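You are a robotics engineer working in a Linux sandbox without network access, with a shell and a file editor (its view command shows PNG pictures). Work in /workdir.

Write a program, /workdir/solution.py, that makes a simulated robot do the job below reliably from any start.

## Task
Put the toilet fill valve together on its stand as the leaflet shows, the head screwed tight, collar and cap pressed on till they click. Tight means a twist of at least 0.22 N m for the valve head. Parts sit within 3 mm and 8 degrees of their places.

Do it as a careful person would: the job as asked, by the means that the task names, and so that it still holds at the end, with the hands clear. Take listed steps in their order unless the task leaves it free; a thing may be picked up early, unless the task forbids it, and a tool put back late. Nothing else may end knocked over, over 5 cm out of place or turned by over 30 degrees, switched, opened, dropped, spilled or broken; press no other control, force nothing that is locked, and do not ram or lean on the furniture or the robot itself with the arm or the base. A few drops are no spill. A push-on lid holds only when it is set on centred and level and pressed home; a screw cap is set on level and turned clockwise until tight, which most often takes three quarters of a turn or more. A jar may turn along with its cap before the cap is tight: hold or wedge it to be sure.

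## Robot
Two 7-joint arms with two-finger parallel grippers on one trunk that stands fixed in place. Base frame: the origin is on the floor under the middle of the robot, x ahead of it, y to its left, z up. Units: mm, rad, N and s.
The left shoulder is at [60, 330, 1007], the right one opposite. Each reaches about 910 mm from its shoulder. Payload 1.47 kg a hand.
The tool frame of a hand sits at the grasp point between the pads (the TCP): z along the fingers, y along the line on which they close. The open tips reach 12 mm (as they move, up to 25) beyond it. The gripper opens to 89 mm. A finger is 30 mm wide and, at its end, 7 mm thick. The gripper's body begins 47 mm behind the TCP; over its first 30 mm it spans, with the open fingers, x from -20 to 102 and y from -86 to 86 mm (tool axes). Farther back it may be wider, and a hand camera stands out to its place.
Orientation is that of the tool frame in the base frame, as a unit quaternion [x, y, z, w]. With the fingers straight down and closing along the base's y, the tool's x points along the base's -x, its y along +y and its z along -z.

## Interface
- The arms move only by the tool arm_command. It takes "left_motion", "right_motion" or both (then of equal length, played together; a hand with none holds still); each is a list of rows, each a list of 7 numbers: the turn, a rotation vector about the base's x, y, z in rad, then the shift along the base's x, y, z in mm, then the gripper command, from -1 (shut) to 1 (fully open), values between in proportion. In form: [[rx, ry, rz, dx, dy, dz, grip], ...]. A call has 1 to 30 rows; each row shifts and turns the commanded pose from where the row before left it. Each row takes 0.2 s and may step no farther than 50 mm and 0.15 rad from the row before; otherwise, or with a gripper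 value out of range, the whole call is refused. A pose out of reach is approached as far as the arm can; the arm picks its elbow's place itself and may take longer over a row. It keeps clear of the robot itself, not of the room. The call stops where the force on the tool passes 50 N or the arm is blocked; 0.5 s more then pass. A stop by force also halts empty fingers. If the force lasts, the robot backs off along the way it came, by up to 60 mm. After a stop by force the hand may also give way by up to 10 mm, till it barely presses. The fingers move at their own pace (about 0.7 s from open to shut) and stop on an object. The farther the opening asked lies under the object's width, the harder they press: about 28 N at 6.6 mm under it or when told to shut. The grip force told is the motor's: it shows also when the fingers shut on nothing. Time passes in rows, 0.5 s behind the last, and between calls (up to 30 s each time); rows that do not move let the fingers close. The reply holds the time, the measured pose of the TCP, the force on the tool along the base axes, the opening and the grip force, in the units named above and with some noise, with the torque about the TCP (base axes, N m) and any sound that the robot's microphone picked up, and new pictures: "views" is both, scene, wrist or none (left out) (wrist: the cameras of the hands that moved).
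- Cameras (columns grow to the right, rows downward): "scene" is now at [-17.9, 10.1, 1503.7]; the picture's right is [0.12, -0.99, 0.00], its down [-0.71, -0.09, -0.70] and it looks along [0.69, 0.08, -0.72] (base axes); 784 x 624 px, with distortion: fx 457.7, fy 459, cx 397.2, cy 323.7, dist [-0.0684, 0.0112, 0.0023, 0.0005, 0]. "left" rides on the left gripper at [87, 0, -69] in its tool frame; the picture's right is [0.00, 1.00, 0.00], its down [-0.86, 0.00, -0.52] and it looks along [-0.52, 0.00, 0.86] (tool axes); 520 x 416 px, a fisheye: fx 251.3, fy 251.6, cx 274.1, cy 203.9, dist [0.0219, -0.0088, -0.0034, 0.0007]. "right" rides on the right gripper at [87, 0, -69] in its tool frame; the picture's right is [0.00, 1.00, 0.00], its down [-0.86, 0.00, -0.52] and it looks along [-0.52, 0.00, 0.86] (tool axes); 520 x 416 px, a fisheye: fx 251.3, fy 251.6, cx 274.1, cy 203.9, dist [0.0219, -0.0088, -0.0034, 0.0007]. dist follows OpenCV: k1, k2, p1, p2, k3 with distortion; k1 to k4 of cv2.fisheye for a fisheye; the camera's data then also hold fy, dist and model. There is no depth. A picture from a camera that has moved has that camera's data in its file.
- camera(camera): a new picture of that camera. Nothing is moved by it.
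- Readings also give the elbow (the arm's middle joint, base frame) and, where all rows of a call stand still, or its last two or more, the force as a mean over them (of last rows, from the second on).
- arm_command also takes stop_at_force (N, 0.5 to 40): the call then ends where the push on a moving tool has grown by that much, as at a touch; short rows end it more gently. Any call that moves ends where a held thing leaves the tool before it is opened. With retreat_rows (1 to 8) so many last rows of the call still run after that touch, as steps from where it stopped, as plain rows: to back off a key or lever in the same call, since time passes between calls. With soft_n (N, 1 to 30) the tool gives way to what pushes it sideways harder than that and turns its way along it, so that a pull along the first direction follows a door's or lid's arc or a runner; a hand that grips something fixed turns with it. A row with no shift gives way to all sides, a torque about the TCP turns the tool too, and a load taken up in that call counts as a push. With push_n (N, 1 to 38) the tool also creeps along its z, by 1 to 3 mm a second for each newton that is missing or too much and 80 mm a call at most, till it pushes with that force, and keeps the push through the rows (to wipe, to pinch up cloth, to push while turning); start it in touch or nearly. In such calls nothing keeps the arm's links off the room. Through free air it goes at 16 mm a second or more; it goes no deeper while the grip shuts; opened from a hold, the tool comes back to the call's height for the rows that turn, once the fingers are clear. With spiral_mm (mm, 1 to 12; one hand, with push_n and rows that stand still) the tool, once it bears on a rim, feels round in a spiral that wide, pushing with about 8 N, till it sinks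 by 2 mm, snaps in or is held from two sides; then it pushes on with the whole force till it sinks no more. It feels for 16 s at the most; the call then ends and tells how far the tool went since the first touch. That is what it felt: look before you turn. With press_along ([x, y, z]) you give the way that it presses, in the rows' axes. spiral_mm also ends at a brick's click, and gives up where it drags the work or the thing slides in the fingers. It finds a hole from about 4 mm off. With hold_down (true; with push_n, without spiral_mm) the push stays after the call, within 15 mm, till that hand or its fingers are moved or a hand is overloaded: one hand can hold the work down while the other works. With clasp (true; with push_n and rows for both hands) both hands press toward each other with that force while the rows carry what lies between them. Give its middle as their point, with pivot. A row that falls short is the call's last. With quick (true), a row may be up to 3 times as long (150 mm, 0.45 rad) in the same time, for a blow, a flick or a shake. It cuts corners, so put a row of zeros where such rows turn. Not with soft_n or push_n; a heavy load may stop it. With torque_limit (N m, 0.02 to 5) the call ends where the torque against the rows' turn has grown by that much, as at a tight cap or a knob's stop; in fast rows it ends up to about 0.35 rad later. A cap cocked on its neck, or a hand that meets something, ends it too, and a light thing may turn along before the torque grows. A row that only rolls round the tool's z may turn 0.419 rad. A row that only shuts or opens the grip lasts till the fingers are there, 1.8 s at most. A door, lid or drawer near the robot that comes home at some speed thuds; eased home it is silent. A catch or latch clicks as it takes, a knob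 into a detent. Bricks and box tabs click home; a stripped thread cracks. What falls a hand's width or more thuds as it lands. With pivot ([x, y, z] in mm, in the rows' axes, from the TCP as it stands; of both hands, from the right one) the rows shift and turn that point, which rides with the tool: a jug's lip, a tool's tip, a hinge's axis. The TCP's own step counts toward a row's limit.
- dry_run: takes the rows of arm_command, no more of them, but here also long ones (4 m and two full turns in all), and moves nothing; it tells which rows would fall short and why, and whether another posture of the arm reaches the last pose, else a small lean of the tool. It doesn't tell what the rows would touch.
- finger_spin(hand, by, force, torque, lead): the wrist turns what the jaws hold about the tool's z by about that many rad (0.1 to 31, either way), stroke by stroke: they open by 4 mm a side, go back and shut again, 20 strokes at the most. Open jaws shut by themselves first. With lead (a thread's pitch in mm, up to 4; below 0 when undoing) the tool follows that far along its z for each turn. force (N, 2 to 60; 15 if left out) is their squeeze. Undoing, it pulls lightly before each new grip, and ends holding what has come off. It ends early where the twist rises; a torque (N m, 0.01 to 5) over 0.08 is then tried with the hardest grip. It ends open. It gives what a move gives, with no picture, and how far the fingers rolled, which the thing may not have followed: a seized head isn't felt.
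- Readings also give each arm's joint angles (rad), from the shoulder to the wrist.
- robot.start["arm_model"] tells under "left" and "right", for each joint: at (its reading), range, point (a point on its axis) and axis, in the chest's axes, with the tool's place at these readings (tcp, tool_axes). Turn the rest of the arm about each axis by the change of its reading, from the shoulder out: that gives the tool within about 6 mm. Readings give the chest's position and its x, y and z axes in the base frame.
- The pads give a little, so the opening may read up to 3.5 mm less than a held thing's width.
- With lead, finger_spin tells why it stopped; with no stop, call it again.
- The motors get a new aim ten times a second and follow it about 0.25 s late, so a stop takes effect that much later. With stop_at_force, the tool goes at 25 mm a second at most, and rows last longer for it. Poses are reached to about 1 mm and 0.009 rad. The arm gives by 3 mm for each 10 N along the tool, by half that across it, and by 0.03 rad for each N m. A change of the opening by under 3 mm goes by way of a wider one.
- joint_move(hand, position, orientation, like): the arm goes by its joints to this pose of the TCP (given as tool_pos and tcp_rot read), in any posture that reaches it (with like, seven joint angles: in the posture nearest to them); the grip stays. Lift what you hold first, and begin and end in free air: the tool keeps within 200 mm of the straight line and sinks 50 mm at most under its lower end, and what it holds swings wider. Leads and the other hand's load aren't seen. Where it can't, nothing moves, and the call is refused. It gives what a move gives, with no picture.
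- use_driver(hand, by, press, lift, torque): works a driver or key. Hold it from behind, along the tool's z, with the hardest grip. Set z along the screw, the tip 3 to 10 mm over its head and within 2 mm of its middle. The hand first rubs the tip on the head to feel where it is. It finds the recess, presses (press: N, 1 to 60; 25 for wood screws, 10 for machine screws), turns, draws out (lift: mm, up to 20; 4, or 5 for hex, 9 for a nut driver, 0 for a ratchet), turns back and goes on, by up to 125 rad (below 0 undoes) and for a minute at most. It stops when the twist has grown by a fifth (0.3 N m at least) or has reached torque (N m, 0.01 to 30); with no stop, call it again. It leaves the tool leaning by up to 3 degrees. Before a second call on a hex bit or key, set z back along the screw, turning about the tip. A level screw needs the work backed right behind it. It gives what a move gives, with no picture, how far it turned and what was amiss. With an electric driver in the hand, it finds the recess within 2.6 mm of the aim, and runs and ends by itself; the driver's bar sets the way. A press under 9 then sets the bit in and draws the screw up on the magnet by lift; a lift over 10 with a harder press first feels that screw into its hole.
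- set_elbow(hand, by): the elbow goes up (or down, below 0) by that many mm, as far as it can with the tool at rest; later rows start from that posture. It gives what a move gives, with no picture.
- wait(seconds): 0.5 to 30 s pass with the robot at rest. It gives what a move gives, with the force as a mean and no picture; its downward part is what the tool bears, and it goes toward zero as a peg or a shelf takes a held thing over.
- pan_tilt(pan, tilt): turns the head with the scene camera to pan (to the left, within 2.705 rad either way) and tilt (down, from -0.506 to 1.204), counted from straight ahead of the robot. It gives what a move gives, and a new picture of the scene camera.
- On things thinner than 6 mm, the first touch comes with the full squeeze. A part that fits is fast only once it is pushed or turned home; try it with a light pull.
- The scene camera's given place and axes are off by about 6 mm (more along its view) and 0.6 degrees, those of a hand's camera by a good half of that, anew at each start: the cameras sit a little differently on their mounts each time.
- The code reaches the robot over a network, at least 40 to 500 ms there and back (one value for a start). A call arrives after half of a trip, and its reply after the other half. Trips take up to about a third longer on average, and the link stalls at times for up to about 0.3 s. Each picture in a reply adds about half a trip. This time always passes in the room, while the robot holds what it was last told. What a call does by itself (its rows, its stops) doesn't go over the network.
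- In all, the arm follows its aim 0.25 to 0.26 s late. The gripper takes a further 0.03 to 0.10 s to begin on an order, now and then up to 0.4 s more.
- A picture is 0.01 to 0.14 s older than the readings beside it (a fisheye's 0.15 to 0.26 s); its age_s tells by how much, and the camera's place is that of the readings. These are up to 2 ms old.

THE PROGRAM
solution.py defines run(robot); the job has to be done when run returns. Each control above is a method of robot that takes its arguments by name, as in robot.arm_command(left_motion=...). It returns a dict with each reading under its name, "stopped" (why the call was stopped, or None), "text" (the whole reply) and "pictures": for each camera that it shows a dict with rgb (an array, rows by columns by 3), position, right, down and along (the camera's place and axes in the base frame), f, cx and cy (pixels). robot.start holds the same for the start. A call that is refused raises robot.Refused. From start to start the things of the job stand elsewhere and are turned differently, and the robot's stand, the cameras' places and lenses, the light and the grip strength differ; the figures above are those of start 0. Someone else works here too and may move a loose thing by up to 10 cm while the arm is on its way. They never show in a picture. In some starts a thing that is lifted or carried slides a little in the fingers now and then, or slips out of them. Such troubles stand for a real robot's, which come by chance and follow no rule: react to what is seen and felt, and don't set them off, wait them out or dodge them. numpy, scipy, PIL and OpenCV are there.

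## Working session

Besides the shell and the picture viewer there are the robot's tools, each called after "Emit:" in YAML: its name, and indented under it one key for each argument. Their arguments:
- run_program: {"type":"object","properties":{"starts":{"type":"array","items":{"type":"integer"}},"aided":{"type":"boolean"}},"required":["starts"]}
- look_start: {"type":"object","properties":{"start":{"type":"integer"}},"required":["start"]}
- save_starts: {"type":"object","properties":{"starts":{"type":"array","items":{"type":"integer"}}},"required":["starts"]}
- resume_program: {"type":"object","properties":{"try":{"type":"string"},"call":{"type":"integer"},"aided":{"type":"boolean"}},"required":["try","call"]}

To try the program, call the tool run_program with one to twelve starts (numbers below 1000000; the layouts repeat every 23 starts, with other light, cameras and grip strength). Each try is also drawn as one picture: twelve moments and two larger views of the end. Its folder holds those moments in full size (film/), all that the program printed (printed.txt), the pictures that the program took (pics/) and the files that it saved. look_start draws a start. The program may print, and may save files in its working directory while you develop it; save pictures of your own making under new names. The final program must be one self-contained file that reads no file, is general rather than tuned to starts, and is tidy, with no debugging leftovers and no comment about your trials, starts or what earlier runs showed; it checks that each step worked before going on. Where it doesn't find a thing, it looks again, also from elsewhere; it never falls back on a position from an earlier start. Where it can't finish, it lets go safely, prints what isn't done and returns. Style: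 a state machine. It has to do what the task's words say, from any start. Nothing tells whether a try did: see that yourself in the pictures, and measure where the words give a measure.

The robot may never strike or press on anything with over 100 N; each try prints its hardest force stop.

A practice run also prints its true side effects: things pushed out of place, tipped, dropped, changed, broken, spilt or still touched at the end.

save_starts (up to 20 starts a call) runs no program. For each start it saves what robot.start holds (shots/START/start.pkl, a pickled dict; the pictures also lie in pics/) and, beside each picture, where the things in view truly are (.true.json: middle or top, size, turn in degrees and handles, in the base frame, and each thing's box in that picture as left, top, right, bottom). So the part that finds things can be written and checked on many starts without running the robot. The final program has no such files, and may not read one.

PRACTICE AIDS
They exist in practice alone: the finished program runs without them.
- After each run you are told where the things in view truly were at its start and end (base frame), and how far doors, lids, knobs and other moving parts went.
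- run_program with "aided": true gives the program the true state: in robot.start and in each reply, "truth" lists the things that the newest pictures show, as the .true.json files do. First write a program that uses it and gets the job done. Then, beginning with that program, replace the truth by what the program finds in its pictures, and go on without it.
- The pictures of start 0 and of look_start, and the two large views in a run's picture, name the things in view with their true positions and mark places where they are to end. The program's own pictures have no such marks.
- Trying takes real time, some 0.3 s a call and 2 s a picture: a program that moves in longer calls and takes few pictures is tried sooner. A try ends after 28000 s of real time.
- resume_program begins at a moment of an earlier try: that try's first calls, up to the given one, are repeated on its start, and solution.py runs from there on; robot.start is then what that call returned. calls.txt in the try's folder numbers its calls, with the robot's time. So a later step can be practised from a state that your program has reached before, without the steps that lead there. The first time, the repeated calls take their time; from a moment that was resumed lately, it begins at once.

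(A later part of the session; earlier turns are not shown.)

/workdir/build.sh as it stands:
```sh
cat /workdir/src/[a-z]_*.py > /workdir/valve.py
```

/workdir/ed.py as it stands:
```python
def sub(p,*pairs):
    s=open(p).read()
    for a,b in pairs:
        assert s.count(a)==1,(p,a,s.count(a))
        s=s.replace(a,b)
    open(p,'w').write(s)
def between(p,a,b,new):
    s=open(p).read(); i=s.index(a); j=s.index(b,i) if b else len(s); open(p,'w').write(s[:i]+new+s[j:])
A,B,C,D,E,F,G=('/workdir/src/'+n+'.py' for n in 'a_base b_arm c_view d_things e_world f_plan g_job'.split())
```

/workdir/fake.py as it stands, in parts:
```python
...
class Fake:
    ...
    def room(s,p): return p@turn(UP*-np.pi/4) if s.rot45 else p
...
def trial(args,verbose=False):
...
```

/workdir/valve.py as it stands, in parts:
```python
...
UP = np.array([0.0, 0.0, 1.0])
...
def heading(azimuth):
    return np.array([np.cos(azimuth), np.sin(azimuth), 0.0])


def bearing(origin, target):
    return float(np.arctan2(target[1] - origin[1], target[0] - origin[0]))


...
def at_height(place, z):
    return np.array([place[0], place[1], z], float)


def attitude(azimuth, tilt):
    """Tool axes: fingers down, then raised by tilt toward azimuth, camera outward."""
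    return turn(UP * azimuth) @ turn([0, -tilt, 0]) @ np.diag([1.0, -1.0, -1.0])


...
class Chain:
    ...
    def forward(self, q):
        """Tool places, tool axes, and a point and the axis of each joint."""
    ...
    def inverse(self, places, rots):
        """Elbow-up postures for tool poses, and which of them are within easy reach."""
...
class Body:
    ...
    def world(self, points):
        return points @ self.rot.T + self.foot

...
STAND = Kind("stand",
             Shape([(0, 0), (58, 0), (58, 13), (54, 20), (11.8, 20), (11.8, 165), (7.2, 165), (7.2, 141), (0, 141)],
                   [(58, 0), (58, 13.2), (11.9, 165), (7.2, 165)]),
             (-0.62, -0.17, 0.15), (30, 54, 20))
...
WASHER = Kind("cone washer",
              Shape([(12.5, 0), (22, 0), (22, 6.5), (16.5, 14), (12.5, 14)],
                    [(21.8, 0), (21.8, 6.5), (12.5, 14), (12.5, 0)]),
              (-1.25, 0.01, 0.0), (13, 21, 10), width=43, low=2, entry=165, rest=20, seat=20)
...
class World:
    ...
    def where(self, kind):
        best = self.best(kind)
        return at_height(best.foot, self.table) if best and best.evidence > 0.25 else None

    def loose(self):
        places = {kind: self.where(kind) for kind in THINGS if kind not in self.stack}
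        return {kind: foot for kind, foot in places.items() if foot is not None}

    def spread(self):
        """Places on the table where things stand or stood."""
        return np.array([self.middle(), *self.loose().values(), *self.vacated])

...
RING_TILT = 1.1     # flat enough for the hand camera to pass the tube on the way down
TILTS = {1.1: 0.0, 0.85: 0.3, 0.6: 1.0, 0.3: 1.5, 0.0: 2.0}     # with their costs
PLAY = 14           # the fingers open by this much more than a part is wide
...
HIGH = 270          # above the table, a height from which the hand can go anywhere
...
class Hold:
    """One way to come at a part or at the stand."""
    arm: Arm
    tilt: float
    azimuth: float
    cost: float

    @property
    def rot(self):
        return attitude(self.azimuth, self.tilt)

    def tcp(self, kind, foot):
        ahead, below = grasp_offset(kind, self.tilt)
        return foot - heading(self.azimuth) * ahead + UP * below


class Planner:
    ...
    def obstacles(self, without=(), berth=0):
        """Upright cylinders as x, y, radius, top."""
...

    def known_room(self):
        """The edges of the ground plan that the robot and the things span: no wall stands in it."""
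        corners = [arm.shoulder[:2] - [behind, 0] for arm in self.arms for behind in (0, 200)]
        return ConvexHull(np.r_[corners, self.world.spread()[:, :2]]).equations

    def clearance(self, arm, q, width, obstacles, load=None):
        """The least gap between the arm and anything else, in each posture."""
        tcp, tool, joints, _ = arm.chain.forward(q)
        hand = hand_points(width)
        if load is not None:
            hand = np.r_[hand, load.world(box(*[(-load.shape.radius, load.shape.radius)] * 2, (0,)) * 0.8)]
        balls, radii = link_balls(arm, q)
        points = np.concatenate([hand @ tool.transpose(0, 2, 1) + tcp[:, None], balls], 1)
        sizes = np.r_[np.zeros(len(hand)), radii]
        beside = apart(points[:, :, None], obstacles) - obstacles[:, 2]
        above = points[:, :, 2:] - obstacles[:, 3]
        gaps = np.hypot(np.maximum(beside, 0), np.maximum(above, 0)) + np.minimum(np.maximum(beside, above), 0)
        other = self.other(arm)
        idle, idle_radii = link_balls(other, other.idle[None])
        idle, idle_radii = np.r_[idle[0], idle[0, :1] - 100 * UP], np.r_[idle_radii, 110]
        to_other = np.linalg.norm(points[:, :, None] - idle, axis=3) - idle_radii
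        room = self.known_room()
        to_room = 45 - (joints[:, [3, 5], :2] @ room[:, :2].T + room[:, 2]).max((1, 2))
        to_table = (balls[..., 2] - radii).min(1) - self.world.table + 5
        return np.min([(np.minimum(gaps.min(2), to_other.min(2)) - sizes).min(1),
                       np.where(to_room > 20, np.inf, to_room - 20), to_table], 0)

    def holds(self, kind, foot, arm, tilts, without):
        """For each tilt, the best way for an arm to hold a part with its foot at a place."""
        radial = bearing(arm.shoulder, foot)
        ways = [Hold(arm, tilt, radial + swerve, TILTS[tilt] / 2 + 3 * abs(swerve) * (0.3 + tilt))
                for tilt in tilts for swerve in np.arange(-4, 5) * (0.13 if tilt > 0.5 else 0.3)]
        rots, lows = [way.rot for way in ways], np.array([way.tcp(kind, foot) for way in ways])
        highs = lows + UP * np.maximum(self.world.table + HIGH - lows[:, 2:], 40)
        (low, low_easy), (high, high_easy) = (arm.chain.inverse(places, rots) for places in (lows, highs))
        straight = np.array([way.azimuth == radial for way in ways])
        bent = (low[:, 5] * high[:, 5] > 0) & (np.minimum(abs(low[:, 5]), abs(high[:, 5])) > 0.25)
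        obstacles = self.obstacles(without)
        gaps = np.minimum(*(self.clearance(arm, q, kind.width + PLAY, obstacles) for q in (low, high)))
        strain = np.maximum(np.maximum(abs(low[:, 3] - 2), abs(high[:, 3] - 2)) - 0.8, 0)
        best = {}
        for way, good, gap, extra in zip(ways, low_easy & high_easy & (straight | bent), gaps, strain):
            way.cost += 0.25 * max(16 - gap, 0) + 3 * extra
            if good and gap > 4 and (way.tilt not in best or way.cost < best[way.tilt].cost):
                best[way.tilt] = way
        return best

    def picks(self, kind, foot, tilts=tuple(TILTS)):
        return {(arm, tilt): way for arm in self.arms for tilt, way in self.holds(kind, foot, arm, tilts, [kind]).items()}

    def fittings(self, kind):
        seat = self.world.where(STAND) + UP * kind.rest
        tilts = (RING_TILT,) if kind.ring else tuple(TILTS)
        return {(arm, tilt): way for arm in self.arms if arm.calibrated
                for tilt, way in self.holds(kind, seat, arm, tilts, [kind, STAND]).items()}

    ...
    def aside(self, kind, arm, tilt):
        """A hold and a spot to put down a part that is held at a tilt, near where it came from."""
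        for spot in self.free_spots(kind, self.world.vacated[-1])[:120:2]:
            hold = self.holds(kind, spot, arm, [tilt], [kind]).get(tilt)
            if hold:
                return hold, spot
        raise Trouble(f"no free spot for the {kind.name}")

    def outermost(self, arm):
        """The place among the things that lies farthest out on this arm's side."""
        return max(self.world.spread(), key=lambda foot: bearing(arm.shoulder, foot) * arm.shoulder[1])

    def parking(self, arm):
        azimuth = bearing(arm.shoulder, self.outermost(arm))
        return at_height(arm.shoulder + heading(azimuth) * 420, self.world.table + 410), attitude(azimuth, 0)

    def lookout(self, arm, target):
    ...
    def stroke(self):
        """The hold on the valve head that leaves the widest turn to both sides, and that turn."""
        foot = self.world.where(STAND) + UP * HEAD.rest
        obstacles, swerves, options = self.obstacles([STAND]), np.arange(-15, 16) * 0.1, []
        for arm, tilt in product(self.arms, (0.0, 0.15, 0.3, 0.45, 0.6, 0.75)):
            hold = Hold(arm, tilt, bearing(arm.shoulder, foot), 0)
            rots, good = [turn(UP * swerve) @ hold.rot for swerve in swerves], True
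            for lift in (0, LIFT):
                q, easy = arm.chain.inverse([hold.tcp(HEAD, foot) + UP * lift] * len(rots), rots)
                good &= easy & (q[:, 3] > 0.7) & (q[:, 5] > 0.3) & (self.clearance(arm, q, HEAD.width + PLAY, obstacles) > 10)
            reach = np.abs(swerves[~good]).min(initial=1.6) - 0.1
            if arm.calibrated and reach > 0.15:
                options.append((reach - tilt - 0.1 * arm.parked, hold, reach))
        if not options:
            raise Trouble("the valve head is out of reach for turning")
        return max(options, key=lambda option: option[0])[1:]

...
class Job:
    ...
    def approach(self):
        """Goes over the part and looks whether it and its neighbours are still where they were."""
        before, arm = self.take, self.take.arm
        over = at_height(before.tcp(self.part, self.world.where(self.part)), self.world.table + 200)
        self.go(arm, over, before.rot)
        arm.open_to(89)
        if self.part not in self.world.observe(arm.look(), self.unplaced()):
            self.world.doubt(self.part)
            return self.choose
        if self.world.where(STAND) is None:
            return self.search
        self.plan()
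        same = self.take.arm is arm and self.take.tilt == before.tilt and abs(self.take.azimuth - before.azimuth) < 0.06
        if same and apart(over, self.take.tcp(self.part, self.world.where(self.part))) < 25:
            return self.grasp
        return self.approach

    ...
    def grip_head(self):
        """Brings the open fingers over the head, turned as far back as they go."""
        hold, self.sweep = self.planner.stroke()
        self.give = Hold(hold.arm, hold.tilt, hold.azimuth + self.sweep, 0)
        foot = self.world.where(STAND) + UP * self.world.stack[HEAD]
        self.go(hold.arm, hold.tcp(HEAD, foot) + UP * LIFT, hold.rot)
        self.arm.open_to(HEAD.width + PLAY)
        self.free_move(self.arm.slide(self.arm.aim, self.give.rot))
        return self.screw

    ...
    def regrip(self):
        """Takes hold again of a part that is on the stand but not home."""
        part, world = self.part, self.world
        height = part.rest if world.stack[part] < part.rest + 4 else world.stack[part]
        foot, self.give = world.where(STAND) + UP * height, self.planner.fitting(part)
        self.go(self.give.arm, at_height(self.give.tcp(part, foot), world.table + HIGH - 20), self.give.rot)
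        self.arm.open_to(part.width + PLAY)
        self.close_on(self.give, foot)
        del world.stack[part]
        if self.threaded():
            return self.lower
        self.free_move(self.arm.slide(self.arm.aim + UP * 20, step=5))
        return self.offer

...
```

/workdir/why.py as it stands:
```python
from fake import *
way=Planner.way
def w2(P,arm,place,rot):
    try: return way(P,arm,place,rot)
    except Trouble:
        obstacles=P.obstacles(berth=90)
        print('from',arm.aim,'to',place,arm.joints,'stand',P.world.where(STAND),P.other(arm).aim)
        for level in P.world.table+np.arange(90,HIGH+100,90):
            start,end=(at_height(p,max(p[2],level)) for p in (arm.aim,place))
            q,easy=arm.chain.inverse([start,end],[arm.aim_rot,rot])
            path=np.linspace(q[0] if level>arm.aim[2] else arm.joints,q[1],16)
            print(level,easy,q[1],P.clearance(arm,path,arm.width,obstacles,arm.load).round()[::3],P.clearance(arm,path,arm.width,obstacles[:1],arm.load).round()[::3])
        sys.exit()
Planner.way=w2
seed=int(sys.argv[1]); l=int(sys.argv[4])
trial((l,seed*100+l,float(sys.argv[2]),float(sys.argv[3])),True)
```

```bash
cd /workdir; export OMP_NUM_THREADS=1 OPENBLAS_NUM_THREADS=1; cat > t.py <<'E'
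from fake import *
import fake
valve.PATIENCE=8
for l in (6,12):
    r,job=trial((l,100+l,0.08,0.1)); W,P=job.world,job.planner
    print(l,{k.name.split()[-1]:f[:2].round().tolist() for k,f in W.loose().items()})
    print(' takes',[(a.side,t) for a,t in P.picks(WASHER,W.where(WASHER))],'gives',[(a.side,t) for a,t in P.fittings(WASHER)],[a.calibrated for a in job.arms])
E
python t.py; python why.py 0 0 0 10 | tail -5
```

```text
6 {'stand': [714.0, -14.0], 'holder': [595.0, -165.0], 'washer': [824.0, -19.0], 'collar': [570.0, 252.0], 'cup': [685.0, 187.0], 'filter': [565.0, 86.0], 'head': [552.0, -244.0], 'seal': [588.0, -78.0], 'cap': [737.0, -359.0]}
 takes [] gives [('left', 1.1), ('right', 1.1)] [True, True]
12 {'stand': [703.0, -199.0], 'holder': [595.0, -265.0], 'washer': [821.0, -185.0], 'collar': [712.0, -8.0], 'cup': [692.0, 86.0], 'filter': [689.0, -425.0], 'head': [605.0, -5.0], 'seal': [566.0, -123.0], 'cap': [796.0, -387.0]}
 takes [] gives [('right', 1.1)] [False, True]
from [ 558.38 -168.64  960.  ] to [ 548.79 -196.68  950.  ] [ 0.49  0.76  0.    1.32 -1.87 -0.67  1.46] stand [ 576. -226.  740.] [ 471.82 -247.   1150.  ]
830.0 [ True  True] [ 0.82  0.56  0.    1.95  0.   -0.48 -0.  ] [36. 15. -8. -9.  9. 26.] [59. 15. -8. -9.  9. 45.]
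920.0 [ True  True] [ 0.82  0.56  0.    1.95  0.   -0.48 -0.  ] [36. 15. -8. -9.  9. 26.] [59. 15. -8. -9.  9. 45.]
1010.0 [ True  True] [ 0.82  0.44  0.    1.94  0.   -0.34 -0.  ] [25. 50. 50. 51. 27. -2.] [25. 50. 59. 51. 27. -2.]
1100.0 [ True  True] [ 0.82  0.3   0.    1.86 -0.01 -0.12  0.01] [-10.   5.  12.   7. -10. -36.] [-10.   5.  12.   7. -10. -36.]
```

```bash
cd /workdir; export OMP_NUM_THREADS=1 OPENBLAS_NUM_THREADS=1; cat > t.py <<'E'
from fake import *
import fake
valve.PATIENCE=8
for l in (6,12):
    r,job=trial((l,100+l,0.08,0.1)); W,P=job.world,job.planner
    foot=W.where(WASHER); obs=P.obstacles([WASHER])
    for arm in job.arms:
      for tilt in (0,0.3,0.45,0.6,0.85,1.1):
        radial=bearing(arm.shoulder,foot); sw=np.arange(-8,9)*0.15
        ways=[Hold(arm,tilt,radial+s,0) for s in sw]; lows=np.array([w.tcp(WASHER,foot) for w in ways]); line=''
        res=[]
        for z in (0,120,240):
            q,e=arm.chain.inverse(lows+UP*z,[w.rot for w in ways]); res.append((q,e,P.clearance(arm,q,57,obs)))
        for i in range(len(sw)):
            if not res[0][1][i]: line+='     .  '
            else: line+=f"{min(r[2][i] for r in res if r[1][i]):5.0f}{''.join('+' if r[0][i,5]>0.25 else '-' if r[0][i,5]<-0.25 else '0' for r in res if r[1][i]):3}"
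        if res[0][1].any(): print(l,arm.side[0],f'{tilt:4}',line)
arm=job.arms[1]
for d,h,t in((420,410,0),(420,460,0.35),(400,500,0.6),(420,520,0.6),(440,540,0.8),(450,600,1.0)):
    q,e=arm.chain.inverse(at_height(arm.shoulder+heading(0)*d,740+h),attitude(0,t)); print(d,h,t,q,e,arm.chain.forward(q)[2][0,[3,5]].round().tolist())
print(arm.chain.low,arm.chain.high)
E
python t.py
```

```text
6 l  0.6      .       .       .       .       .       .       .    -16++   -28++   -37++      .       .       .       .       .       .       .  
6 l 0.85      .       .       .       .       .       .       .    -1700+  -2400+  -3500+     .       .       .       .       .       .       .  
6 l  1.1      .       .       .       .       .       .       .    -17--   -25--0  -24--      .       .       .       .       .       .       .  
6 r  0.6      .       .       .       .       .    -37++   -37++   -35++   -24+++  -11++     1++     1++      .       .       .       .       .  
6 r 0.85      .       .       .       .       .       .       .       .    -2600+     .       .       .       .       .       .       .       .  
6 r  1.1      .       .       .       .       .       .       .    -17--   -27--0  -13--      .       .       .       .       .       .       .  
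12 r  0.3      .       .       .       .      2+      4++     1++     2++     2++     1++     4++     2++     7+       .       .       .       .  
12 r 0.45      .       .     15+      3++   -10++   -15+++  -14+++  -17+++  -17+++  -14+++  -15+++  -10+++    3++    15++    11+       .       .  
12 r  0.6      .      5+     12++     2+++  -12+++  -24+++  -35+++  -370++  -370++  -350++  -24+++  -12+++    2+++   12+++    5++     5+       .  
12 r 0.85      .       .       .       .       .       .       .       .    -53-00     .       .       .       .       .       .       .       .  
12 r  1.1      .       .       .       .       .    -26--   -23--   -27---  -27---  -23---  -26--   -15--      .       .       .       .       .  
420 410 0 [[ 0.   -0.16  0.    1.69 -0.    1.61  0.  ]] [ True] [[65.0, -330.0, 1305.0], [404.0, -330.0, 1397.0]]
420 460 0.35 [[ 0.   -0.41  0.    1.89 -0.    1.32  0.  ]] [ True] [[-10.0, -330.0, 1296.0], [324.0, -330.0, 1406.0]]
400 500 0.6 [[ 0.   -0.63  0.    2.05 -0.    1.12  0.  ]] [ True] [[-70.0, -330.0, 1275.0], [258.0, -330.0, 1401.0]]
420 520 0.6 [[ 0.   -0.54  0.    1.94 -0.    1.14  0.  ]] [ True] [[-46.0, -330.0, 1285.0], [278.0, -330.0, 1421.0]]
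440 540 0.8 [[ 0.   -0.59  0.    2.04 -0.    0.89  0.  ]] [ True] [[-61.0, -330.0, 1279.0], [270.0, -330.0, 1397.0]]
450 600 1.0 [[ 0.   -0.61  0.    2.02 -0.    0.73  0.  ]] [ True] [[-64.0, -330.0, 1278.0], [261.0, -330.0, 1409.0]]
[-3.05 -2.02 -3.05 -0.05 -3.05 -1.66 -3.05] [3.05 2.06 3.05 3.16 3.05 3.11 3.05]
```

```bash
cd /workdir; export OMP_NUM_THREADS=1 OPENBLAS_NUM_THREADS=1; python - <<'E'
from ed import *
sub(F,("TILTS = {1.1: 0.0, 0.85: 0.3, 0.6: 1.0, 0.3: 1.5, 0.0: 2.0}","TILTS = {1.1: 0.0, 0.85: 0.3, 0.6: 1.0, 0.45: 1.3, 0.3: 1.5, 0.0: 2.0}"),
("    azimuth: float\n    cost: float\n","    azimuth: float\n    top: float = 0      # above the table, the height that the hand comes down from\n    cost: float = 0\n"),
("np.r_[idle[0], idle[0, :1] - 100 * UP], np.r_[idle_radii, 110]","np.r_[idle[0], [3 * idle[0, 0] - 2 * idle[0, 1]]], np.r_[idle_radii, 105]"),
("def holds(self, kind, foot, arm, tilts, without):","def holds(self, kind, foot, arm, tilts, without, top):"),
("radial + swerve, TILTS[tilt] / 2","radial + swerve, top, TILTS[tilt] / 2"),
("np.arange(-4, 5) * (0.13 if tilt > 0.5 else 0.3)]","np.arange(-6, 7) * (0.15 if tilt > 0.4 else 0.25)]"),
("highs = lows + UP * np.maximum(self.world.table + HIGH - lows[:, 2:], 40)","highs = lows + UP * (self.world.table + top - lows[:, 2:])"),
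("good and gap > 4 and","good and gap > 1 and"),
("0.25 * max(16 - gap, 0)","0.25 * max(16 - gap, 0) + 2 * max(5 - gap, 0)"),
('''    def picks(self, kind, foot, tilts=tuple(TILTS)):
        return {(arm, tilt): way for arm in self.arms for tilt, way in self.holds(kind, foot, arm, tilts, [kind]).items()}
''','''    def picks(self, kind, foot):
        for top in (200, 120):
            ways = {(arm, tilt): way for arm in self.arms for tilt, way in self.holds(kind, foot, arm, TILTS, [kind], top).items()}
            if ways:
                break
        return ways
'''),
("tilts, [kind, STAND]).items()}","tilts, [kind, STAND], HIGH - 15).items()}"),
("self.holds(kind, spot, arm, [tilt], [kind]).get(tilt)","self.holds(kind, spot, arm, [tilt], [kind], 200).get(tilt)"),
("hold = Hold(arm, tilt, bearing(arm.shoulder, foot), 0)","hold = Hold(arm, tilt, bearing(arm.shoulder, foot))"),
('''        azimuth = bearing(arm.shoulder, self.outermost(arm))
        return at_height(arm.shoulder + heading(azimuth) * 420, self.world.table + 410), attitude(azimuth, 0)
''','''        """A pose out of the other arm's way, as high and as far back as the elbow has room for."""
        azimuth = bearing(arm.shoulder, self.outermost(arm))
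        poses = [(arm.shoulder + heading(azimuth) * 420 + UP * up, attitude(azimuth, tilt))
                 for up, tilt in ((250, 0.6), (195, 0.35), (145, 0))]
        roomy = self.inside_room(arm.chain.forward(arm.chain.inverse(*zip(*poses))[0])[2]) > 0
        return poses[np.argmax(roomy) if roomy.any() else -1]
'''),
('''    def known_room(self):
        """The edges of the ground plan that the robot and the things span: no wall stands in it."""
''','''    def inside_room(self, joints):
        """How well elbow and wrist keep to the ground plan that the robot and the things span: it holds no wall."""
'''),
('''        return ConvexHull(np.r_[corners, self.world.spread()[:, :2]]).equations
''','''        edges = ConvexHull(np.r_[corners, self.world.spread()[:, :2]]).equations
        return 25 - (joints[:, [3, 5], :2] @ edges[:, :2].T + edges[:, 2]).max((1, 2))
'''),
('''        room = self.known_room()
        to_room = 45 - (joints[:, [3, 5], :2] @ room[:, :2].T + room[:, 2]).max((1, 2))
''','''        to_room = self.inside_room(joints)
'''),
("np.where(to_room > 20, np.inf, to_room - 20)","np.where(to_room > 0, np.inf, 18 + to_room)"),
)
sub(G,("self.world.where(self.part)), self.world.table + 200)","self.world.where(self.part)), self.world.table + before.top)"),
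("hold.azimuth + self.sweep, 0)","hold.azimuth + self.sweep)"),
("at_height(self.give.tcp(part, foot), world.table + HIGH - 20)","at_height(self.give.tcp(part, foot), world.table + self.give.top)"))
E
sh build.sh; python fake.py 1 0.08 0.1 | cut -c1-200 | grep "FAIL\|SHORT\|free way\|slide\|swing\|elbow=-\(4[6-9]\|5\)"
```

```text
(10, 110) FAIL cone washer steps=71 calls=85 elbow=-375  {'move washer': 2} {'no free way for the left arm.': 34}
(12, 112) ok   steps=88 calls=428 elbow=-495  {'move stand': 1, 'drop cap': 1} {'the valve cap is not in the fingers as it should be': 1}
(13, 113) ok   steps=79 calls=407 elbow=-467  {'move stand': 1, 'move washer': 1} 
(16, 116) ok   steps=97 calls=532 elbow=-472  {'move head': 1, 'move stand': 2, 'move seal': 1, 'drop cap': 1} {'the valve cap is not in the fingers as it should be': 1}
(21, 121) ok   steps=90 calls=474 elbow=-481  {'move washer': 2, 'move stand': 2, 'move collar': 1, 'drop collar': 1, 'move head': 1} {'the lock collar is not in the fingers as it should ': 1}
```

```bash
cd /workdir; ls; wc -l src/*.py; cat build.sh; cat solution.py | head -30
```

```text
__pycache__
brief.sh
build.sh
calls.sh
caltest.py
cam.py
dev.py
devrun.py
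ed.py
fake.py
last.sh
layouts.py
lib.py
m.png
m2.png
mont.py
mount015.pkl
pics
plantest.py
runs
shapeba.py
shots
solution.py
src
start0
t.py
valve.py
views.py
why.py
   51 src/a_base.py
  155 src/b_arm.py
  194 src/c_view.py
  124 src/d_things.py
  176 src/e_world.py
  258 src/f_plan.py
  448 src/g_job.py
 1406 total
cat /workdir/src/[a-z]_*.py > /workdir/valve.py
import sys; sys.path.insert(0,'/workdir')
import devrun
from valve import *
def script(job,spy):
    arm,world=job.arm,job.world
    def T(n=4): 
        t=[]
        for _ in range(n):
            arm.take(spy.wait(seconds=0.5)); t.append(arm.torque[2])
        return np.mean(t)
    def yaw(): return rotvec(arm.rot@job.give.rot.T)[2]
    job.close_on(job.give,world.where(STAND)+UP*152.7)
    arm.slide(arm.aim-UP*6,step=4)
    arm.play([np.r_[-UP*0.05,0,0,0]]*30,torque_limit=0.14); print('yaw',yaw())
    if not arm.reply['stopped']: arm.play([np.r_[-UP*0.05,0,0,0]]*28,torque_limit=0.14); print('yaw',yaw())
    for push,limit in ((8,0.18),(8,0.22),(8,0.26),(8,0.3),(8,0.34),(10,0.38),(10,0.42),(12,0.46)):
        arm.bear_down(push); t=T(2); y=yaw()
        st=arm.play([np.r_[-UP*0.01,0,0,0]]*30,torque_limit=limit)
        print('RESULT push',push,arm.force,'limit',limit,'t0',round(t,2),'stopped',bool(st),'turned',round(yaw()-y,3),'z',arm.place[2])
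    for limit in (0.1,0.15,0.2,0.25,0.3):
        arm.bear_down(8); t=T(2); y=yaw()
        st=arm.play([np.r_[UP*0.01,0,0,0]]*20,torque_limit=limit)
        print('RESULT undo limit',limit,'t0',round(t,2),'stopped',bool(st),'turned',round(yaw()-y,3),'T',arm.torque[2])
        if not st: break
    job.let_go(); arm.slide(arm.aim+UP*45); arm.look(); print('RESULT',spy.fresh['valve stand'],spy.fresh['valve head'])
    r=spy.camera(camera=arm.side); print('RESULT',list(r))
def run(robot): devrun.drive(robot,resume=('026_start1',342),script=script)
```

```bash
cd /workdir; cat src/a_*.py src/b_*.py
```

```text
"""Assembles a toilet fill valve on its stand with two arms and their cameras.

Lengths are in mm, angles in rad, forces in N; places are in the robot's base frame.
"""
from dataclasses import dataclass, field
from itertools import product

import cv2
import numpy as np
from scipy.optimize import least_squares
from scipy.spatial import ConvexHull
from scipy.spatial.transform import Rotation

UP = np.array([0.0, 0.0, 1.0])


# ---------------------------------------------------------------- geometry

def unit(v):
    return v / np.maximum(np.linalg.norm(v, axis=-1, keepdims=True), 1e-12)


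def turn(rotvec):
    return Rotation.from_rotvec(rotvec).as_matrix()


def rotvec(matrix):
    return Rotation.from_matrix(matrix).as_rotvec()


def heading(azimuth):
    return np.array([np.cos(azimuth), np.sin(azimuth), 0.0])


def bearing(origin, target):
    return float(np.arctan2(target[1] - origin[1], target[0] - origin[0]))


def apart(a, b):
    """Distance seen from above."""
    return np.linalg.norm(np.asarray(a)[..., :2] - np.asarray(b)[..., :2], axis=-1)


def at_height(place, z):
    return np.array([place[0], place[1], z], float)


def attitude(azimuth, tilt):
    """Tool axes: fingers down, then raised by tilt toward azimuth, camera outward."""
    return turn(UP * azimuth) @ turn([0, -tilt, 0]) @ np.diag([1.0, -1.0, -1.0])


# ---------------------------------------------------------------- arms

class Trouble(Exception):
    """A step did not work; the job is taken up again from what can be seen."""


class Chain:
    """Kinematics of one arm, for many postures at once."""

    def __init__(self, start, side):
        model = start["arm_model"][side]
        chest, frame = np.array(start["chest position"]), np.array(start["chest axes"])
        self.zero = np.array(model["at"])
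        self.low, self.high = np.array(model["range"]).T
        self.points = np.array(model["point"]) @ frame + chest
        self.axes = unit(np.array(model["axis"]) @ frame)
        self.tcp = np.array(model["tcp"]) @ frame + chest
        self.tool = (np.array(model["tool_axes"]) @ frame).T
        self.shoulder = self.points[0]

    def forward(self, q):
        """Tool places, tool axes, and a point and the axis of each joint."""
        rot, shift = np.tile(np.eye(3), (len(q), 1, 1)), np.zeros((len(q), 3))
        points, axes = [], []
        for point, axis, angle in zip(self.points, self.axes, (q - self.zero).T):
            points.append(rot @ point + shift)
            axes.append(rot @ axis)
            step = turn(np.outer(angle, axis))
            shift = shift + np.einsum("nij,nj->ni", rot, point - step @ point)
            rot = rot @ step
        return rot @ self.tcp + shift, rot @ self.tool, np.stack(points, 1), np.stack(axes, 1)

    def inverse(self, places, rots):
        """Elbow-up postures for tool poses, and which of them are within easy reach."""
        places, rots = np.reshape(places, (-1, 3)), np.reshape(rots, (-1, 3, 3))
        out = places - 200 * rots[:, :, 2] - self.shoulder
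        q = np.tile([0, 0.3, 0, 1.7, 0, 0, 0], (len(places), 1))
        q[:, 0] = np.arctan2(out[:, 1], out[:, 0]) * self.axes[0, 2]
        for step in range(60):
            tcp, tool, points, axes = self.forward(q)
            error = np.c_[(places - tcp) / 300, rotvec(rots @ tool.transpose(0, 2, 1))]
            jac = np.concatenate([np.cross(axes, tcp[:, None] - points) / 300, axes], 2)
            jac[:, 2] = 0
            damping = np.eye(6) * (0.1 if step < 8 else 5e-4)
            gram = jac.transpose(0, 2, 1) @ jac + damping
            move = (jac @ np.linalg.solve(gram, error[..., None]))[..., 0]
            move *= np.minimum(1, 0.25 / (np.abs(move).max(1, keepdims=True) + 1e-9))
            q = np.clip(q + move, self.low, self.high)
        easy = (np.linalg.norm(error, axis=1) < 3e-3) & (q[:, 3] > 0.62) & (q[:, 3] < 3.08) & (np.abs(q[:, 4]) < 1.9)
        return q, easy


class Arm:
    """One arm: its readings, the pose that it was last told, and its moves."""

    def __init__(self, robot, side):
        self.robot, self.side = robot, side
        self.chain = Chain(robot.start, side)
        self.shoulder = self.chain.shoulder
        self.grip = 1.0
        self.heard = ""
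        self.mount, self.calibrated, self.calibrations = np.zeros(6), False, 0
        self.load = None        # what it holds, as a Body in the tool's frame
        self.take(robot.start)
        self.settle()
        self.idle, self.parked = self.joints, False     # its posture while the other arm works

    def take(self, reply):
        self.reply = reply
        self.place = np.array(reply[self.side + "_tool_pos"])
        self.rot = Rotation.from_quat(reply[self.side + "_tcp_rot"]).as_matrix()
        self.joints = np.array(reply[self.side + "_joint angles"])
        self.width = reply[self.side + "_grip_width"]
        self.force = np.array(reply.get(self.side + "_mean force", reply[self.side + "_force"]))
        self.torque = np.array(reply[self.side + "_wrist_torque"])
        self.heard += "".join(line for line in reply["text"].split("\n") if line.startswith("heard"))

    def settle(self):
        self.aim, self.aim_rot = self.place.copy(), self.rot.copy()

    def play(self, rows, **options):
        """Plays rows of turn and shift; tells why they were stopped, if they were."""
        for first in range(0, len(rows), 30):
            motion = [[float(v) for v in row] + [self.grip] for row in rows[first:first + 30]]
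            self.take(self.robot.arm_command(**{self.side + "_motion": motion}, **options))
            pivot = self.aim_rot.T @ options.get("pivot", np.zeros(3))
            point = self.aim + self.aim_rot @ pivot
            for row in motion:
                point, self.aim_rot = point + row[3:6], turn(row[:3]) @ self.aim_rot
            self.aim = point - self.aim_rot @ pivot
            if self.reply["stopped"]:
                self.settle()
                return self.reply["stopped"]
        return None

    def slide(self, place, rot=None, step=30.0, **options):
        """Straight move of the tool."""
        shift = place - self.aim
        spin = np.zeros(3) if rot is None else rotvec(rot @ self.aim_rot.T)
        count = int(max(1, np.ceil(np.linalg.norm(shift) / step), np.ceil(np.linalg.norm(spin) / 0.13)))
        return self.play([np.r_[spin, shift] / count] * count, **options)

    def swing(self, place, rot):
        """Move by the joints into the elbow-up posture for a pose."""
        q, _ = self.chain.inverse(place, rot)
        self.take(self.robot.joint_move(hand=self.side, position=place.tolist(), like=q[0].tolist(),
                                        orientation=Rotation.from_matrix(rot).as_quat().tolist()))
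        self.aim, self.aim_rot = place.copy(), rot.copy()
        if self.reply["stopped"]:
            self.settle()
        return self.reply["stopped"]

    def trim(self, place, within):
        """Small moves until the measured place is the wanted one."""
        for _ in range(3):
            if np.linalg.norm((place - self.place) / within) < 1:
                return
            self.slide(self.aim + 0.7 * (place - self.place))

    def relax(self):
        """Takes the load off the tool."""
        self.slide(self.place)

    def bear_down(self, force):
        """Small moves until the tool pushes down with a force, and with little to the side."""
        for _ in range(6):
            self.rest()
            excess = self.force - UP * force
            if abs(excess[2]) < 1 + force / 15 and np.hypot(*excess[:2]) < 2.5 + force / 10:
                return
            self.slide(self.aim + np.clip(excess * [0.35, 0.35, 0.9], -8, 8))

    def twist(self, angle, step, **options):
        """Turns the tool about the upright through the TCP, clockwise from above."""
        count = int(np.ceil(abs(angle) / step))
        return self.play([np.r_[-UP * angle / count, 0, 0, 0]] * count, **options)

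    def rest(self):
        self.take(self.robot.wait(seconds=0.5))

    def open_to(self, width):
        self.grip = float(np.clip(width / 44.5 - 1, -1, 1))
        self.play([np.zeros(6)])

    def look(self):
        self.rest()
        return View(self.robot.camera(camera=self.side)["pictures"][self.side], self.mount, self)

    def carry(self, body):
        self.load = Body(body.shape, (body.foot - self.place) @ self.rot, self.rot.T @ body.rot)

    def carried(self):
        return Body(self.load.shape, self.place + self.rot @ self.load.foot, self.rot @ self.load.rot)
```

```bash
cd /workdir; cat src/c_*.py src/d_*.py
```

```text
# ---------------------------------------------------------------- pictures

def finger_tip(width):
    """How far the finger tips reach beyond the TCP at an opening."""
    return np.sqrt(55.0 ** 2 - (width / 2 - 8.9) ** 2) - 30.0


def box(xs, ys, zs):
    return np.array(list(product(xs, ys, zs)), float)


def pick_pixels(image, pixels):
    """Values of an image at an array of pixel places."""
    flat = pixels.reshape(len(pixels), -1, 2).astype(np.float32)
    return cv2.remap(image, flat, None, cv2.INTER_LINEAR).reshape(pixels.shape[:-1] + image.shape[2:])


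class View:
    """A picture with its camera; mount is the camera's turn and shift from its given place."""

    def __init__(self, picture, mount=np.zeros(6), arm=None):
        self.image = cv2.GaussianBlur(picture["rgb"].astype(np.float32), (0, 0), 0.6)
        self.given = (np.array(picture["position"], float),
                      np.array([picture["right"], picture["down"], picture["along"]], float))
        self.focal = np.array([picture["f"], picture.get("fy", picture["f"])])
        self.centre = np.array([picture["cx"], picture["cy"]])
        self.dist = np.array(picture.get("dist", np.zeros(5)), float)
        self.fisheye = picture.get("model") == "fisheye"
        self.remount(mount)
        self.free = self.free_pixels(arm)

    def remount(self, mount):
        place, axes = self.given
        self.place, self.axes = place + mount[3:] @ axes, turn(mount[:3]) @ axes

    def project(self, points):
        local = (points - self.place) @ self.axes.T
        flat, k = local[..., :2], self.dist
        if self.fisheye:
            angle = np.arctan2(np.linalg.norm(flat, axis=-1), local[..., 2])[..., None]
            flat = unit(flat) * angle * np.polyval([*k[3::-1], 1], angle ** 2)
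        else:
            flat = np.clip(flat / np.maximum(local[..., 2:], 1.0), -2, 2)
            square = np.sum(flat ** 2, axis=-1, keepdims=True)
            skew = k[[3, 2]]
            flat = flat * (np.polyval([k[4], k[1], k[0], 1], square) + 2 * (flat @ skew)[..., None]) + square * skew
        return flat * self.focal + self.centre

    def free_pixels(self, arm):
        """One where the picture shows the room, not the lens's rim or the camera's own hand."""
        free = np.zeros(self.image.shape[:2], np.float32)
        free[3:-3, 3:-3] = 1
        if self.fisheye:
            rows, columns = np.indices(free.shape)
            free[np.hypot(columns - self.centre[0], rows - self.centre[1]) > 1.05 * self.focal[0]] = 0
        if arm is not None:
            half, tip = arm.width / 2, finger_tip(arm.width)
            finger = box((-16, 16), (half - 0.5, half + 13), (tip + 1, tip - 40))
            link = np.r_[box((-18, 18), (max(half - 6, 6), half + 18), (tip - 34,)), box((-18, 18), (8, 90), (-62,))]
            for corners in (finger, finger * [1, -1, 1], link, link * [1, -1, 1], box((-20, 29), (-55, 55), (-45, -90))):
                between = np.linspace(corners[:, None], corners[None], 7).reshape(-1, 3)
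                pixels = self.project(between @ arm.rot.T + arm.place)
                cv2.fillConvexPoly(free, cv2.convexHull(pixels.round().astype(np.int32)), 0)
        return free


# ---------------------------------------------------------------- round things and their outlines

class Shape:
    """A solid of revolution: its section as (radius, height) corners, and the corners that show as rims."""

    def __init__(self, section, rims):
        self.section, self.rims = np.array(section, float), np.array(rims, float)
        self.radius, self.height = self.section.max(0)
        self.solid = np.zeros((int(self.height * 4) + 9, int(self.radius * 4) + 9), np.uint8)
        cv2.fillPoly(self.solid, [(self.section * 4 + [0, 4]).round().astype(np.int32)], 1)
        self.solid = cv2.erode(self.solid, np.ones((5, 5), np.uint8))

    def holds(self, points):
        """Which of these points, in the shape's own frame, lie inside it."""
        column = np.minimum(np.hypot(points[..., 0], points[..., 1]) * 4, self.solid.shape[1] - 1)
        row = np.clip(points[..., 2] * 4 + 4.5, 0, self.solid.shape[0] - 1)
        return self.solid[row.astype(int), column.astype(int)] > 0


@dataclass
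class Body:
    """A shape with the middle of its foot at a place, its axis along the last column of rot."""
    shape: Shape
    foot: np.ndarray
    rot: np.ndarray = field(default_factory=lambda: np.eye(3))

    def world(self, points):
        return points @ self.rot.T + self.foot

    def hides(self, points, eye):
        """Which of these points it hides from an eye."""
        ways, size = unit(eye - points), np.hypot(self.shape.radius, self.shape.height / 2)
        nearest = np.sum((self.world(UP * self.shape.height / 2) - points) * ways, 1, keepdims=True)
        first, last = np.maximum(nearest - size, 0.5), np.maximum(nearest + size, 0.5)
        depths = first + (last - first) * np.linspace(0, 1, int(40 + size / 2)) ** 1.5
        rays = points[:, None] + ways[:, None] * depths[..., None]
        return self.shape.holds((rays - self.foot) @ self.rot).any(1)

    def outline(self, view, others=()):
        """Visible points of the rims in the body's own frame, the rims' normals in the picture, the rims' numbers."""
        angles = np.linspace(0, 2 * np.pi, 60, endpoint=False)
        ring = np.c_[np.cos(angles), np.sin(angles), 0 * angles]
        points = np.concatenate([ring * radius + UP * height for radius, height in self.shape.rims])
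        pixels = view.project(self.world(points))
        along = unit(view.project(self.world(points + 0.01 * np.cross(UP, points))) - pixels)
        seen = pick_pixels(view.free, pixels) > 0.99
        for body in (self, *others):
            seen &= ~body.hides(self.world(points), view.place)
        return points[seen], along[seen, ::-1] * [1, -1], np.flatnonzero(seen) // len(ring)


def contrast(view, pixels, normals):
    """Change of colour across a line through each pixel, as a share of the brightness there."""
    ahead, behind = (pick_pixels(view.image, pixels + side * normals) for side in (0.6, -0.6))
    return np.linalg.norm(ahead - behind, axis=-1) / np.sqrt(60 * (ahead + behind).mean(-1) + 600)


def nearest_edges(view, pixels, normals, reach):
    """The edge near each pixel along its normal, and a weight for it."""
    offsets = np.arange(-reach - 0.5, reach + 0.6, 0.5)
    steps = contrast(view, pixels[:, None] + normals[:, None] * offsets[:, None], normals[:, None])
    before, middle, after = steps[:, :-2], steps[:, 1:-1], steps[:, 2:]
    peaks = middle * (middle >= before) * (middle > after) * np.exp(-(offsets[1:-1] / reach) ** 2)
    best = np.arange(len(pixels)), peaks.argmax(1)
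    bend = np.minimum(before + after - 2 * middle, -1e-6)[best]
    found = offsets[1:-1][best[1]] + np.clip(0.25 * (before - after)[best] / bend, -0.25, 0.25)
    weights = np.clip((middle[best] - 0.025) / 0.1, 0, 1) * (peaks[best] > 0)
    return pixels + normals * found[:, None], weights


def edge_score(view, body, others=()):
    """How well a body's outline lies on edges, from 0 to 1."""
    points, normals, _ = body.outline(view, others)
    if len(points) < 12:
        return 0.0
    return float(nearest_edges(view, view.project(body.world(points)), normals, 1.5)[1].mean())


def best_shift(view, bodies, others, reach):
    """The level shift of these bodies, up to reach, that lays their outlines best on edges."""
    outlines = [body.outline(view, [b for b in (*bodies, *others) if b is not body]) for body in bodies]
    points = np.concatenate([body.world(outline[0]) for body, outline in zip(bodies, outlines)])
    normals = np.concatenate([outline[1] for outline in outlines])
    if len(points) < 12:
        return np.zeros(3)
    steps = np.linspace(-reach, reach, 2 * int(min(reach * 1.5, 20)) + 1)
    shifts = box(steps, steps, [0])
    pixels = view.project(points + shifts[:, None])
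    scores = np.tanh(contrast(view, pixels, normals) / 0.12) * pick_pixels(view.free, pixels)
    return shifts[scores.mean(1).argmax()]


def softened(misses):
    """Misses in pixels, scaled for a least-squares fit so that the large ones count for little."""
    return 0.5 * np.sign(misses) * np.sqrt(np.log1p((misses / 0.4) ** 2))


def fit_outlines(arrange, slack, others=()):
    """Fits parameters, each expected within its slack of zero, so that outlines lie on edges.

    arrange(parameters) gives a list of (view, bodies). Returns the parameters and
    the share of the outlines that found an edge.
    """
    slack = np.asarray(slack, float)
    values, support = np.zeros(len(slack)), 0.0

    def sightings(parameters):
        return [(view, body, bodies) for view, bodies in arrange(parameters) for body in bodies]

    def misses(parameters):
        return [np.sum((view.project(body.world(points)) - edges) * normals, 1)
                for (view, body, _), (points, normals, edges, _) in zip(sightings(parameters), matches)]

    for reach in (3.0, 2.0, 1.5, 1.5):
        matches = []
        for view, body, bodies in sightings(values):
            points, normals, _ = body.outline(view, [b for b in (*bodies, *others) if b is not body])
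            found = nearest_edges(view, view.project(body.world(points)), normals, reach) if len(points) else (normals, [])
            matches.append((points, normals, *found))
        weights = np.concatenate([match[3] for match in matches])
        if weights.sum() < 10:
            return values, 0.0
        values = least_squares(lambda v: np.r_[softened(np.concatenate(misses(v)) * weights), v / slack],
                               values, x_scale=slack, max_nfev=12).x
        support = float(np.mean((np.abs(np.concatenate(misses(values))) < 0.8) & (weights > 0.15)))
    return values, support


# ---------------------------------------------------------------- the things of the job

@dataclass(eq=False)
class Kind:
    """What a thing looks like and, for a part, how it is held and where it goes."""
    name: str
    shape: Shape
    colour: tuple       # log brightness, red over green and blue over green, against the table
    face: tuple         # inner radius, outer radius and height of the face that shows from above
    width: float = 0    # between the pads
    low: float = 0      # the fingers' lowest corner, above the foot
    entry: float = 0    # height of the foot above the table where the part meets the stack
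    rest: float = 0     # where it comes to rest by itself
    seat: float = 0     # where it is home
    fixing: str = ""

    @property
    def ring(self):
        return self.entry - self.rest > 50

    @property
    def face_points(self):
        inner, outer, height = self.face
        return np.array([heading(a) * r + UP * height for a in np.arange(0, 6.2, 0.4) for r in np.linspace(inner, outer, 3)])


STAND = Kind("stand",
             Shape([(0, 0), (58, 0), (58, 13), (54, 20), (11.8, 20), (11.8, 165), (7.2, 165), (7.2, 141), (0, 141)],
                   [(58, 0), (58, 13.2), (11.9, 165), (7.2, 165)]),
             (-0.62, -0.17, 0.15), (30, 54, 20))
HOLDER = Kind("filter holder", Shape([(0, 0), (31, 0), (31, 17), (0, 17)], []), (-0.35, 0.23, -0.37), (9, 21, 17))
WASHER = Kind("cone washer",
              Shape([(12.5, 0), (22, 0), (22, 6.5), (16.5, 14), (12.5, 14)],
                    [(21.8, 0), (21.8, 6.5), (12.5, 14), (12.5, 0)]),
              (-1.25, 0.01, 0.0), (13, 21, 10), width=43, low=2, entry=165, rest=20, seat=20)
COLLAR = Kind("lock collar",
              Shape([(12.3, 0), (19.5, 0), (19.5, 16), (12.3, 16)], [(19.5, 16), (12.3, 16)]),
              (0.17, -0.01, 0.01), (13.5, 18.5, 16), width=38.5, low=2.5, entry=165, rest=37, seat=35, fixing="click")
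CUP = Kind("float cup",
           Shape([(13, 0), (27.4, 0), (27.4, 49.6), (15, 50), (13, 48)], [(27.4, 49.6), (12.9, 48), (27.4, 0), (13, 0)]),
           (-0.27, 0.22, -0.72), (16, 26, 50), width=54, low=20, entry=165, rest=51, seat=51)
FILTER = Kind("inlet filter",
              Shape([(0, 0), (6.3, 0), (6.3, 20), (10.2, 20), (10.2, 29), (0, 29)], [(10.2, 28.7), (10, 20)]),
              (-0.44, -0.52, 0.07), (0, 8.5, 29), width=20.4, low=21.5, entry=165, rest=145, seat=145)
HEAD = Kind("valve head",
            Shape([(0, 0), (22, 0), (22, 20), (23.5, 23), (18.5, 28), (18.8, 34), (15, 34), (15, 28), (0, 28)],
                  [(23.5, 23), (18.8, 33.7), (15, 33.7), (22, 0), (2.9, 28.3)]),
            (-0.57, -0.04, 0.09), (0, 20, 29), width=46, low=8, entry=165, rest=158, seat=152, fixing="screw")
SEAL = Kind("valve seal",
            Shape([(0, 0), (14, 0), (14, 2.5), (6, 2.5), (6, 17), (0, 17)], [(13.9, 2), (5.6, 16)]),
            (-1.09, 0.84, -0.10), (0, 11.5, 4), width=12.6, low=7.5, entry=186, rest=180, seat=180)
CAP = Kind("valve cap",
           Shape([(0, 0), (23.7, 0), (23.7, 24.5), (14, 27), (0, 28)], [(23.6, 24.5), (23.8, 0)]),
           (-0.61, 0.30, 0.53), (0, 21, 26), width=47.5, low=8, entry=186, rest=177, seat=176, fixing="click")
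PARTS = (WASHER, COLLAR, CUP, FILTER, HEAD, SEAL, CAP)     # in the leaflet's order
THINGS = (STAND, HOLDER) + PARTS
CELL = 2.5


def annulus(inner, outer):
    steps = np.arange(-int(outer / CELL) - 1, int(outer / CELL) + 2) * CELL
    radii = np.hypot(steps[:, None], steps)
    kernel = np.clip((outer - radii) / CELL + 0.5, 0, 1) * np.clip((radii - inner) / CELL + 0.5 + (inner == 0), 0, 1)
    return (kernel / kernel.sum()).astype(np.float32)


class Colours:
    """A picture's colours as they differ from the table's, which is sampled at the given places."""

    def __init__(self, view, table_places):
        log = np.log(view.image + 8)
        tone = np.dstack([log.mean(2), log[..., 0] - log[..., 1], log[..., 2] - log[..., 1]])
        pixels = view.project(table_places)
        samples = pick_pixels(tone, pixels)[pick_pixels(view.free, pixels) > 0.99]
        if len(samples) < 30:
            samples = tone[::16, ::16][view.free[::16, ::16] > 0]
        near = np.linalg.norm((samples[:, None] - samples[::5]) / [0.15, 0.03, 0.03], axis=2) < 1
        tone -= np.median(samples[near[:, near.sum(0).argmax()]], 0)
        plain = (np.abs(tone[..., 1:]) < 0.05).all(2) & (np.abs(tone[..., 0] + 0.1) < 0.35)
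        weight = plain * view.free
        light = cv2.blur(weight * tone[..., 0], (61, 61)) / (cv2.blur(weight, (61, 61)) + 0.02)
        tone[..., 0] -= np.minimum(light, 0.08)
        self.view, self.table = view, weight * (np.abs(tone[..., 0] + 0.1) < 0.18)
        odds = {kind: self.odds(tone, kind.colour) for kind in THINGS}
        total = sum(odds.values()) + sum(self.odds(tone, (shade, 0, 0)) for shade in (-0.03, -0.25, -0.5)) + 0.01
        self.likeness = {kind: (odds[kind] / total * view.free).astype(np.float32) for kind in THINGS}

    @staticmethod
    def odds(tone, colour):
        vivid = np.hypot(*colour[1:])
        spread = [0.03 + 0.2 * abs(colour[0]) + 0.2 * vivid, 0.03 + 0.17 * vivid, 0.03 + 0.17 * vivid]
        misfit = (tone - np.float32(colour)) / np.float32(spread)
        return np.exp(-0.5 * np.einsum("ijk,ijk->ij", misfit, misfit))

    def shares(self, kind, foot):
        """How much plain table shows where this thing's face would be, and how much of that is in view."""
        pixels = self.view.project(foot + kind.face_points)
        table = pick_pixels(self.table, pixels) * (1 - pick_pixels(self.likeness[kind], pixels))
        return table.mean(), pick_pixels(self.view.free, pixels).mean()

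    def shown(self, kind, body, others):
        """How much the visible part of a body's face has the colour of its kind."""
        points = body.world(kind.face_points)
        pixels = self.view.project(points)
        seen = pick_pixels(self.view.free, pixels) > 0.99
        for other in others:
            seen &= ~other.hides(points, self.view.place)
        return np.sum(pick_pixels(self.likeness[kind], pixels) * seen) / max(seen.sum(), 10)

    def spots(self, kind, middle, reach):
        """Where, within reach of a place on the table, this kind of thing shows: (score, foot), best first."""
        inner, outer, height = kind.face
        steps = np.arange(-reach - 2 * outer, reach + 2 * outer, CELL)
        feet = box(steps, steps, [0]).reshape(len(steps), -1, 3) + middle
        pixels = self.view.project(feet + UP * height)
        like, table, free = (pick_pixels(image, pixels) for image in (self.likeness[kind], self.table, self.view.free))
        face, around = annulus(inner, outer), annulus(kind.shape.radius + 6, kind.shape.radius + 20)
        seen = np.maximum(cv2.filter2D(free, -1, around), 0.5)
        score = cv2.filter2D(like, -1, face) - cv2.filter2D(like, -1, around) / seen
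        score *= np.clip(cv2.filter2D(table, -1, around) / seen / 0.6, 0.2, 1)
        peaks = (score > 0.15) & (score == cv2.dilate(score, np.ones((13, 13))))
        return sorted(zip(score[peaks].tolist(), feet[peaks]), key=lambda spot: -spot[0])[:4]
```

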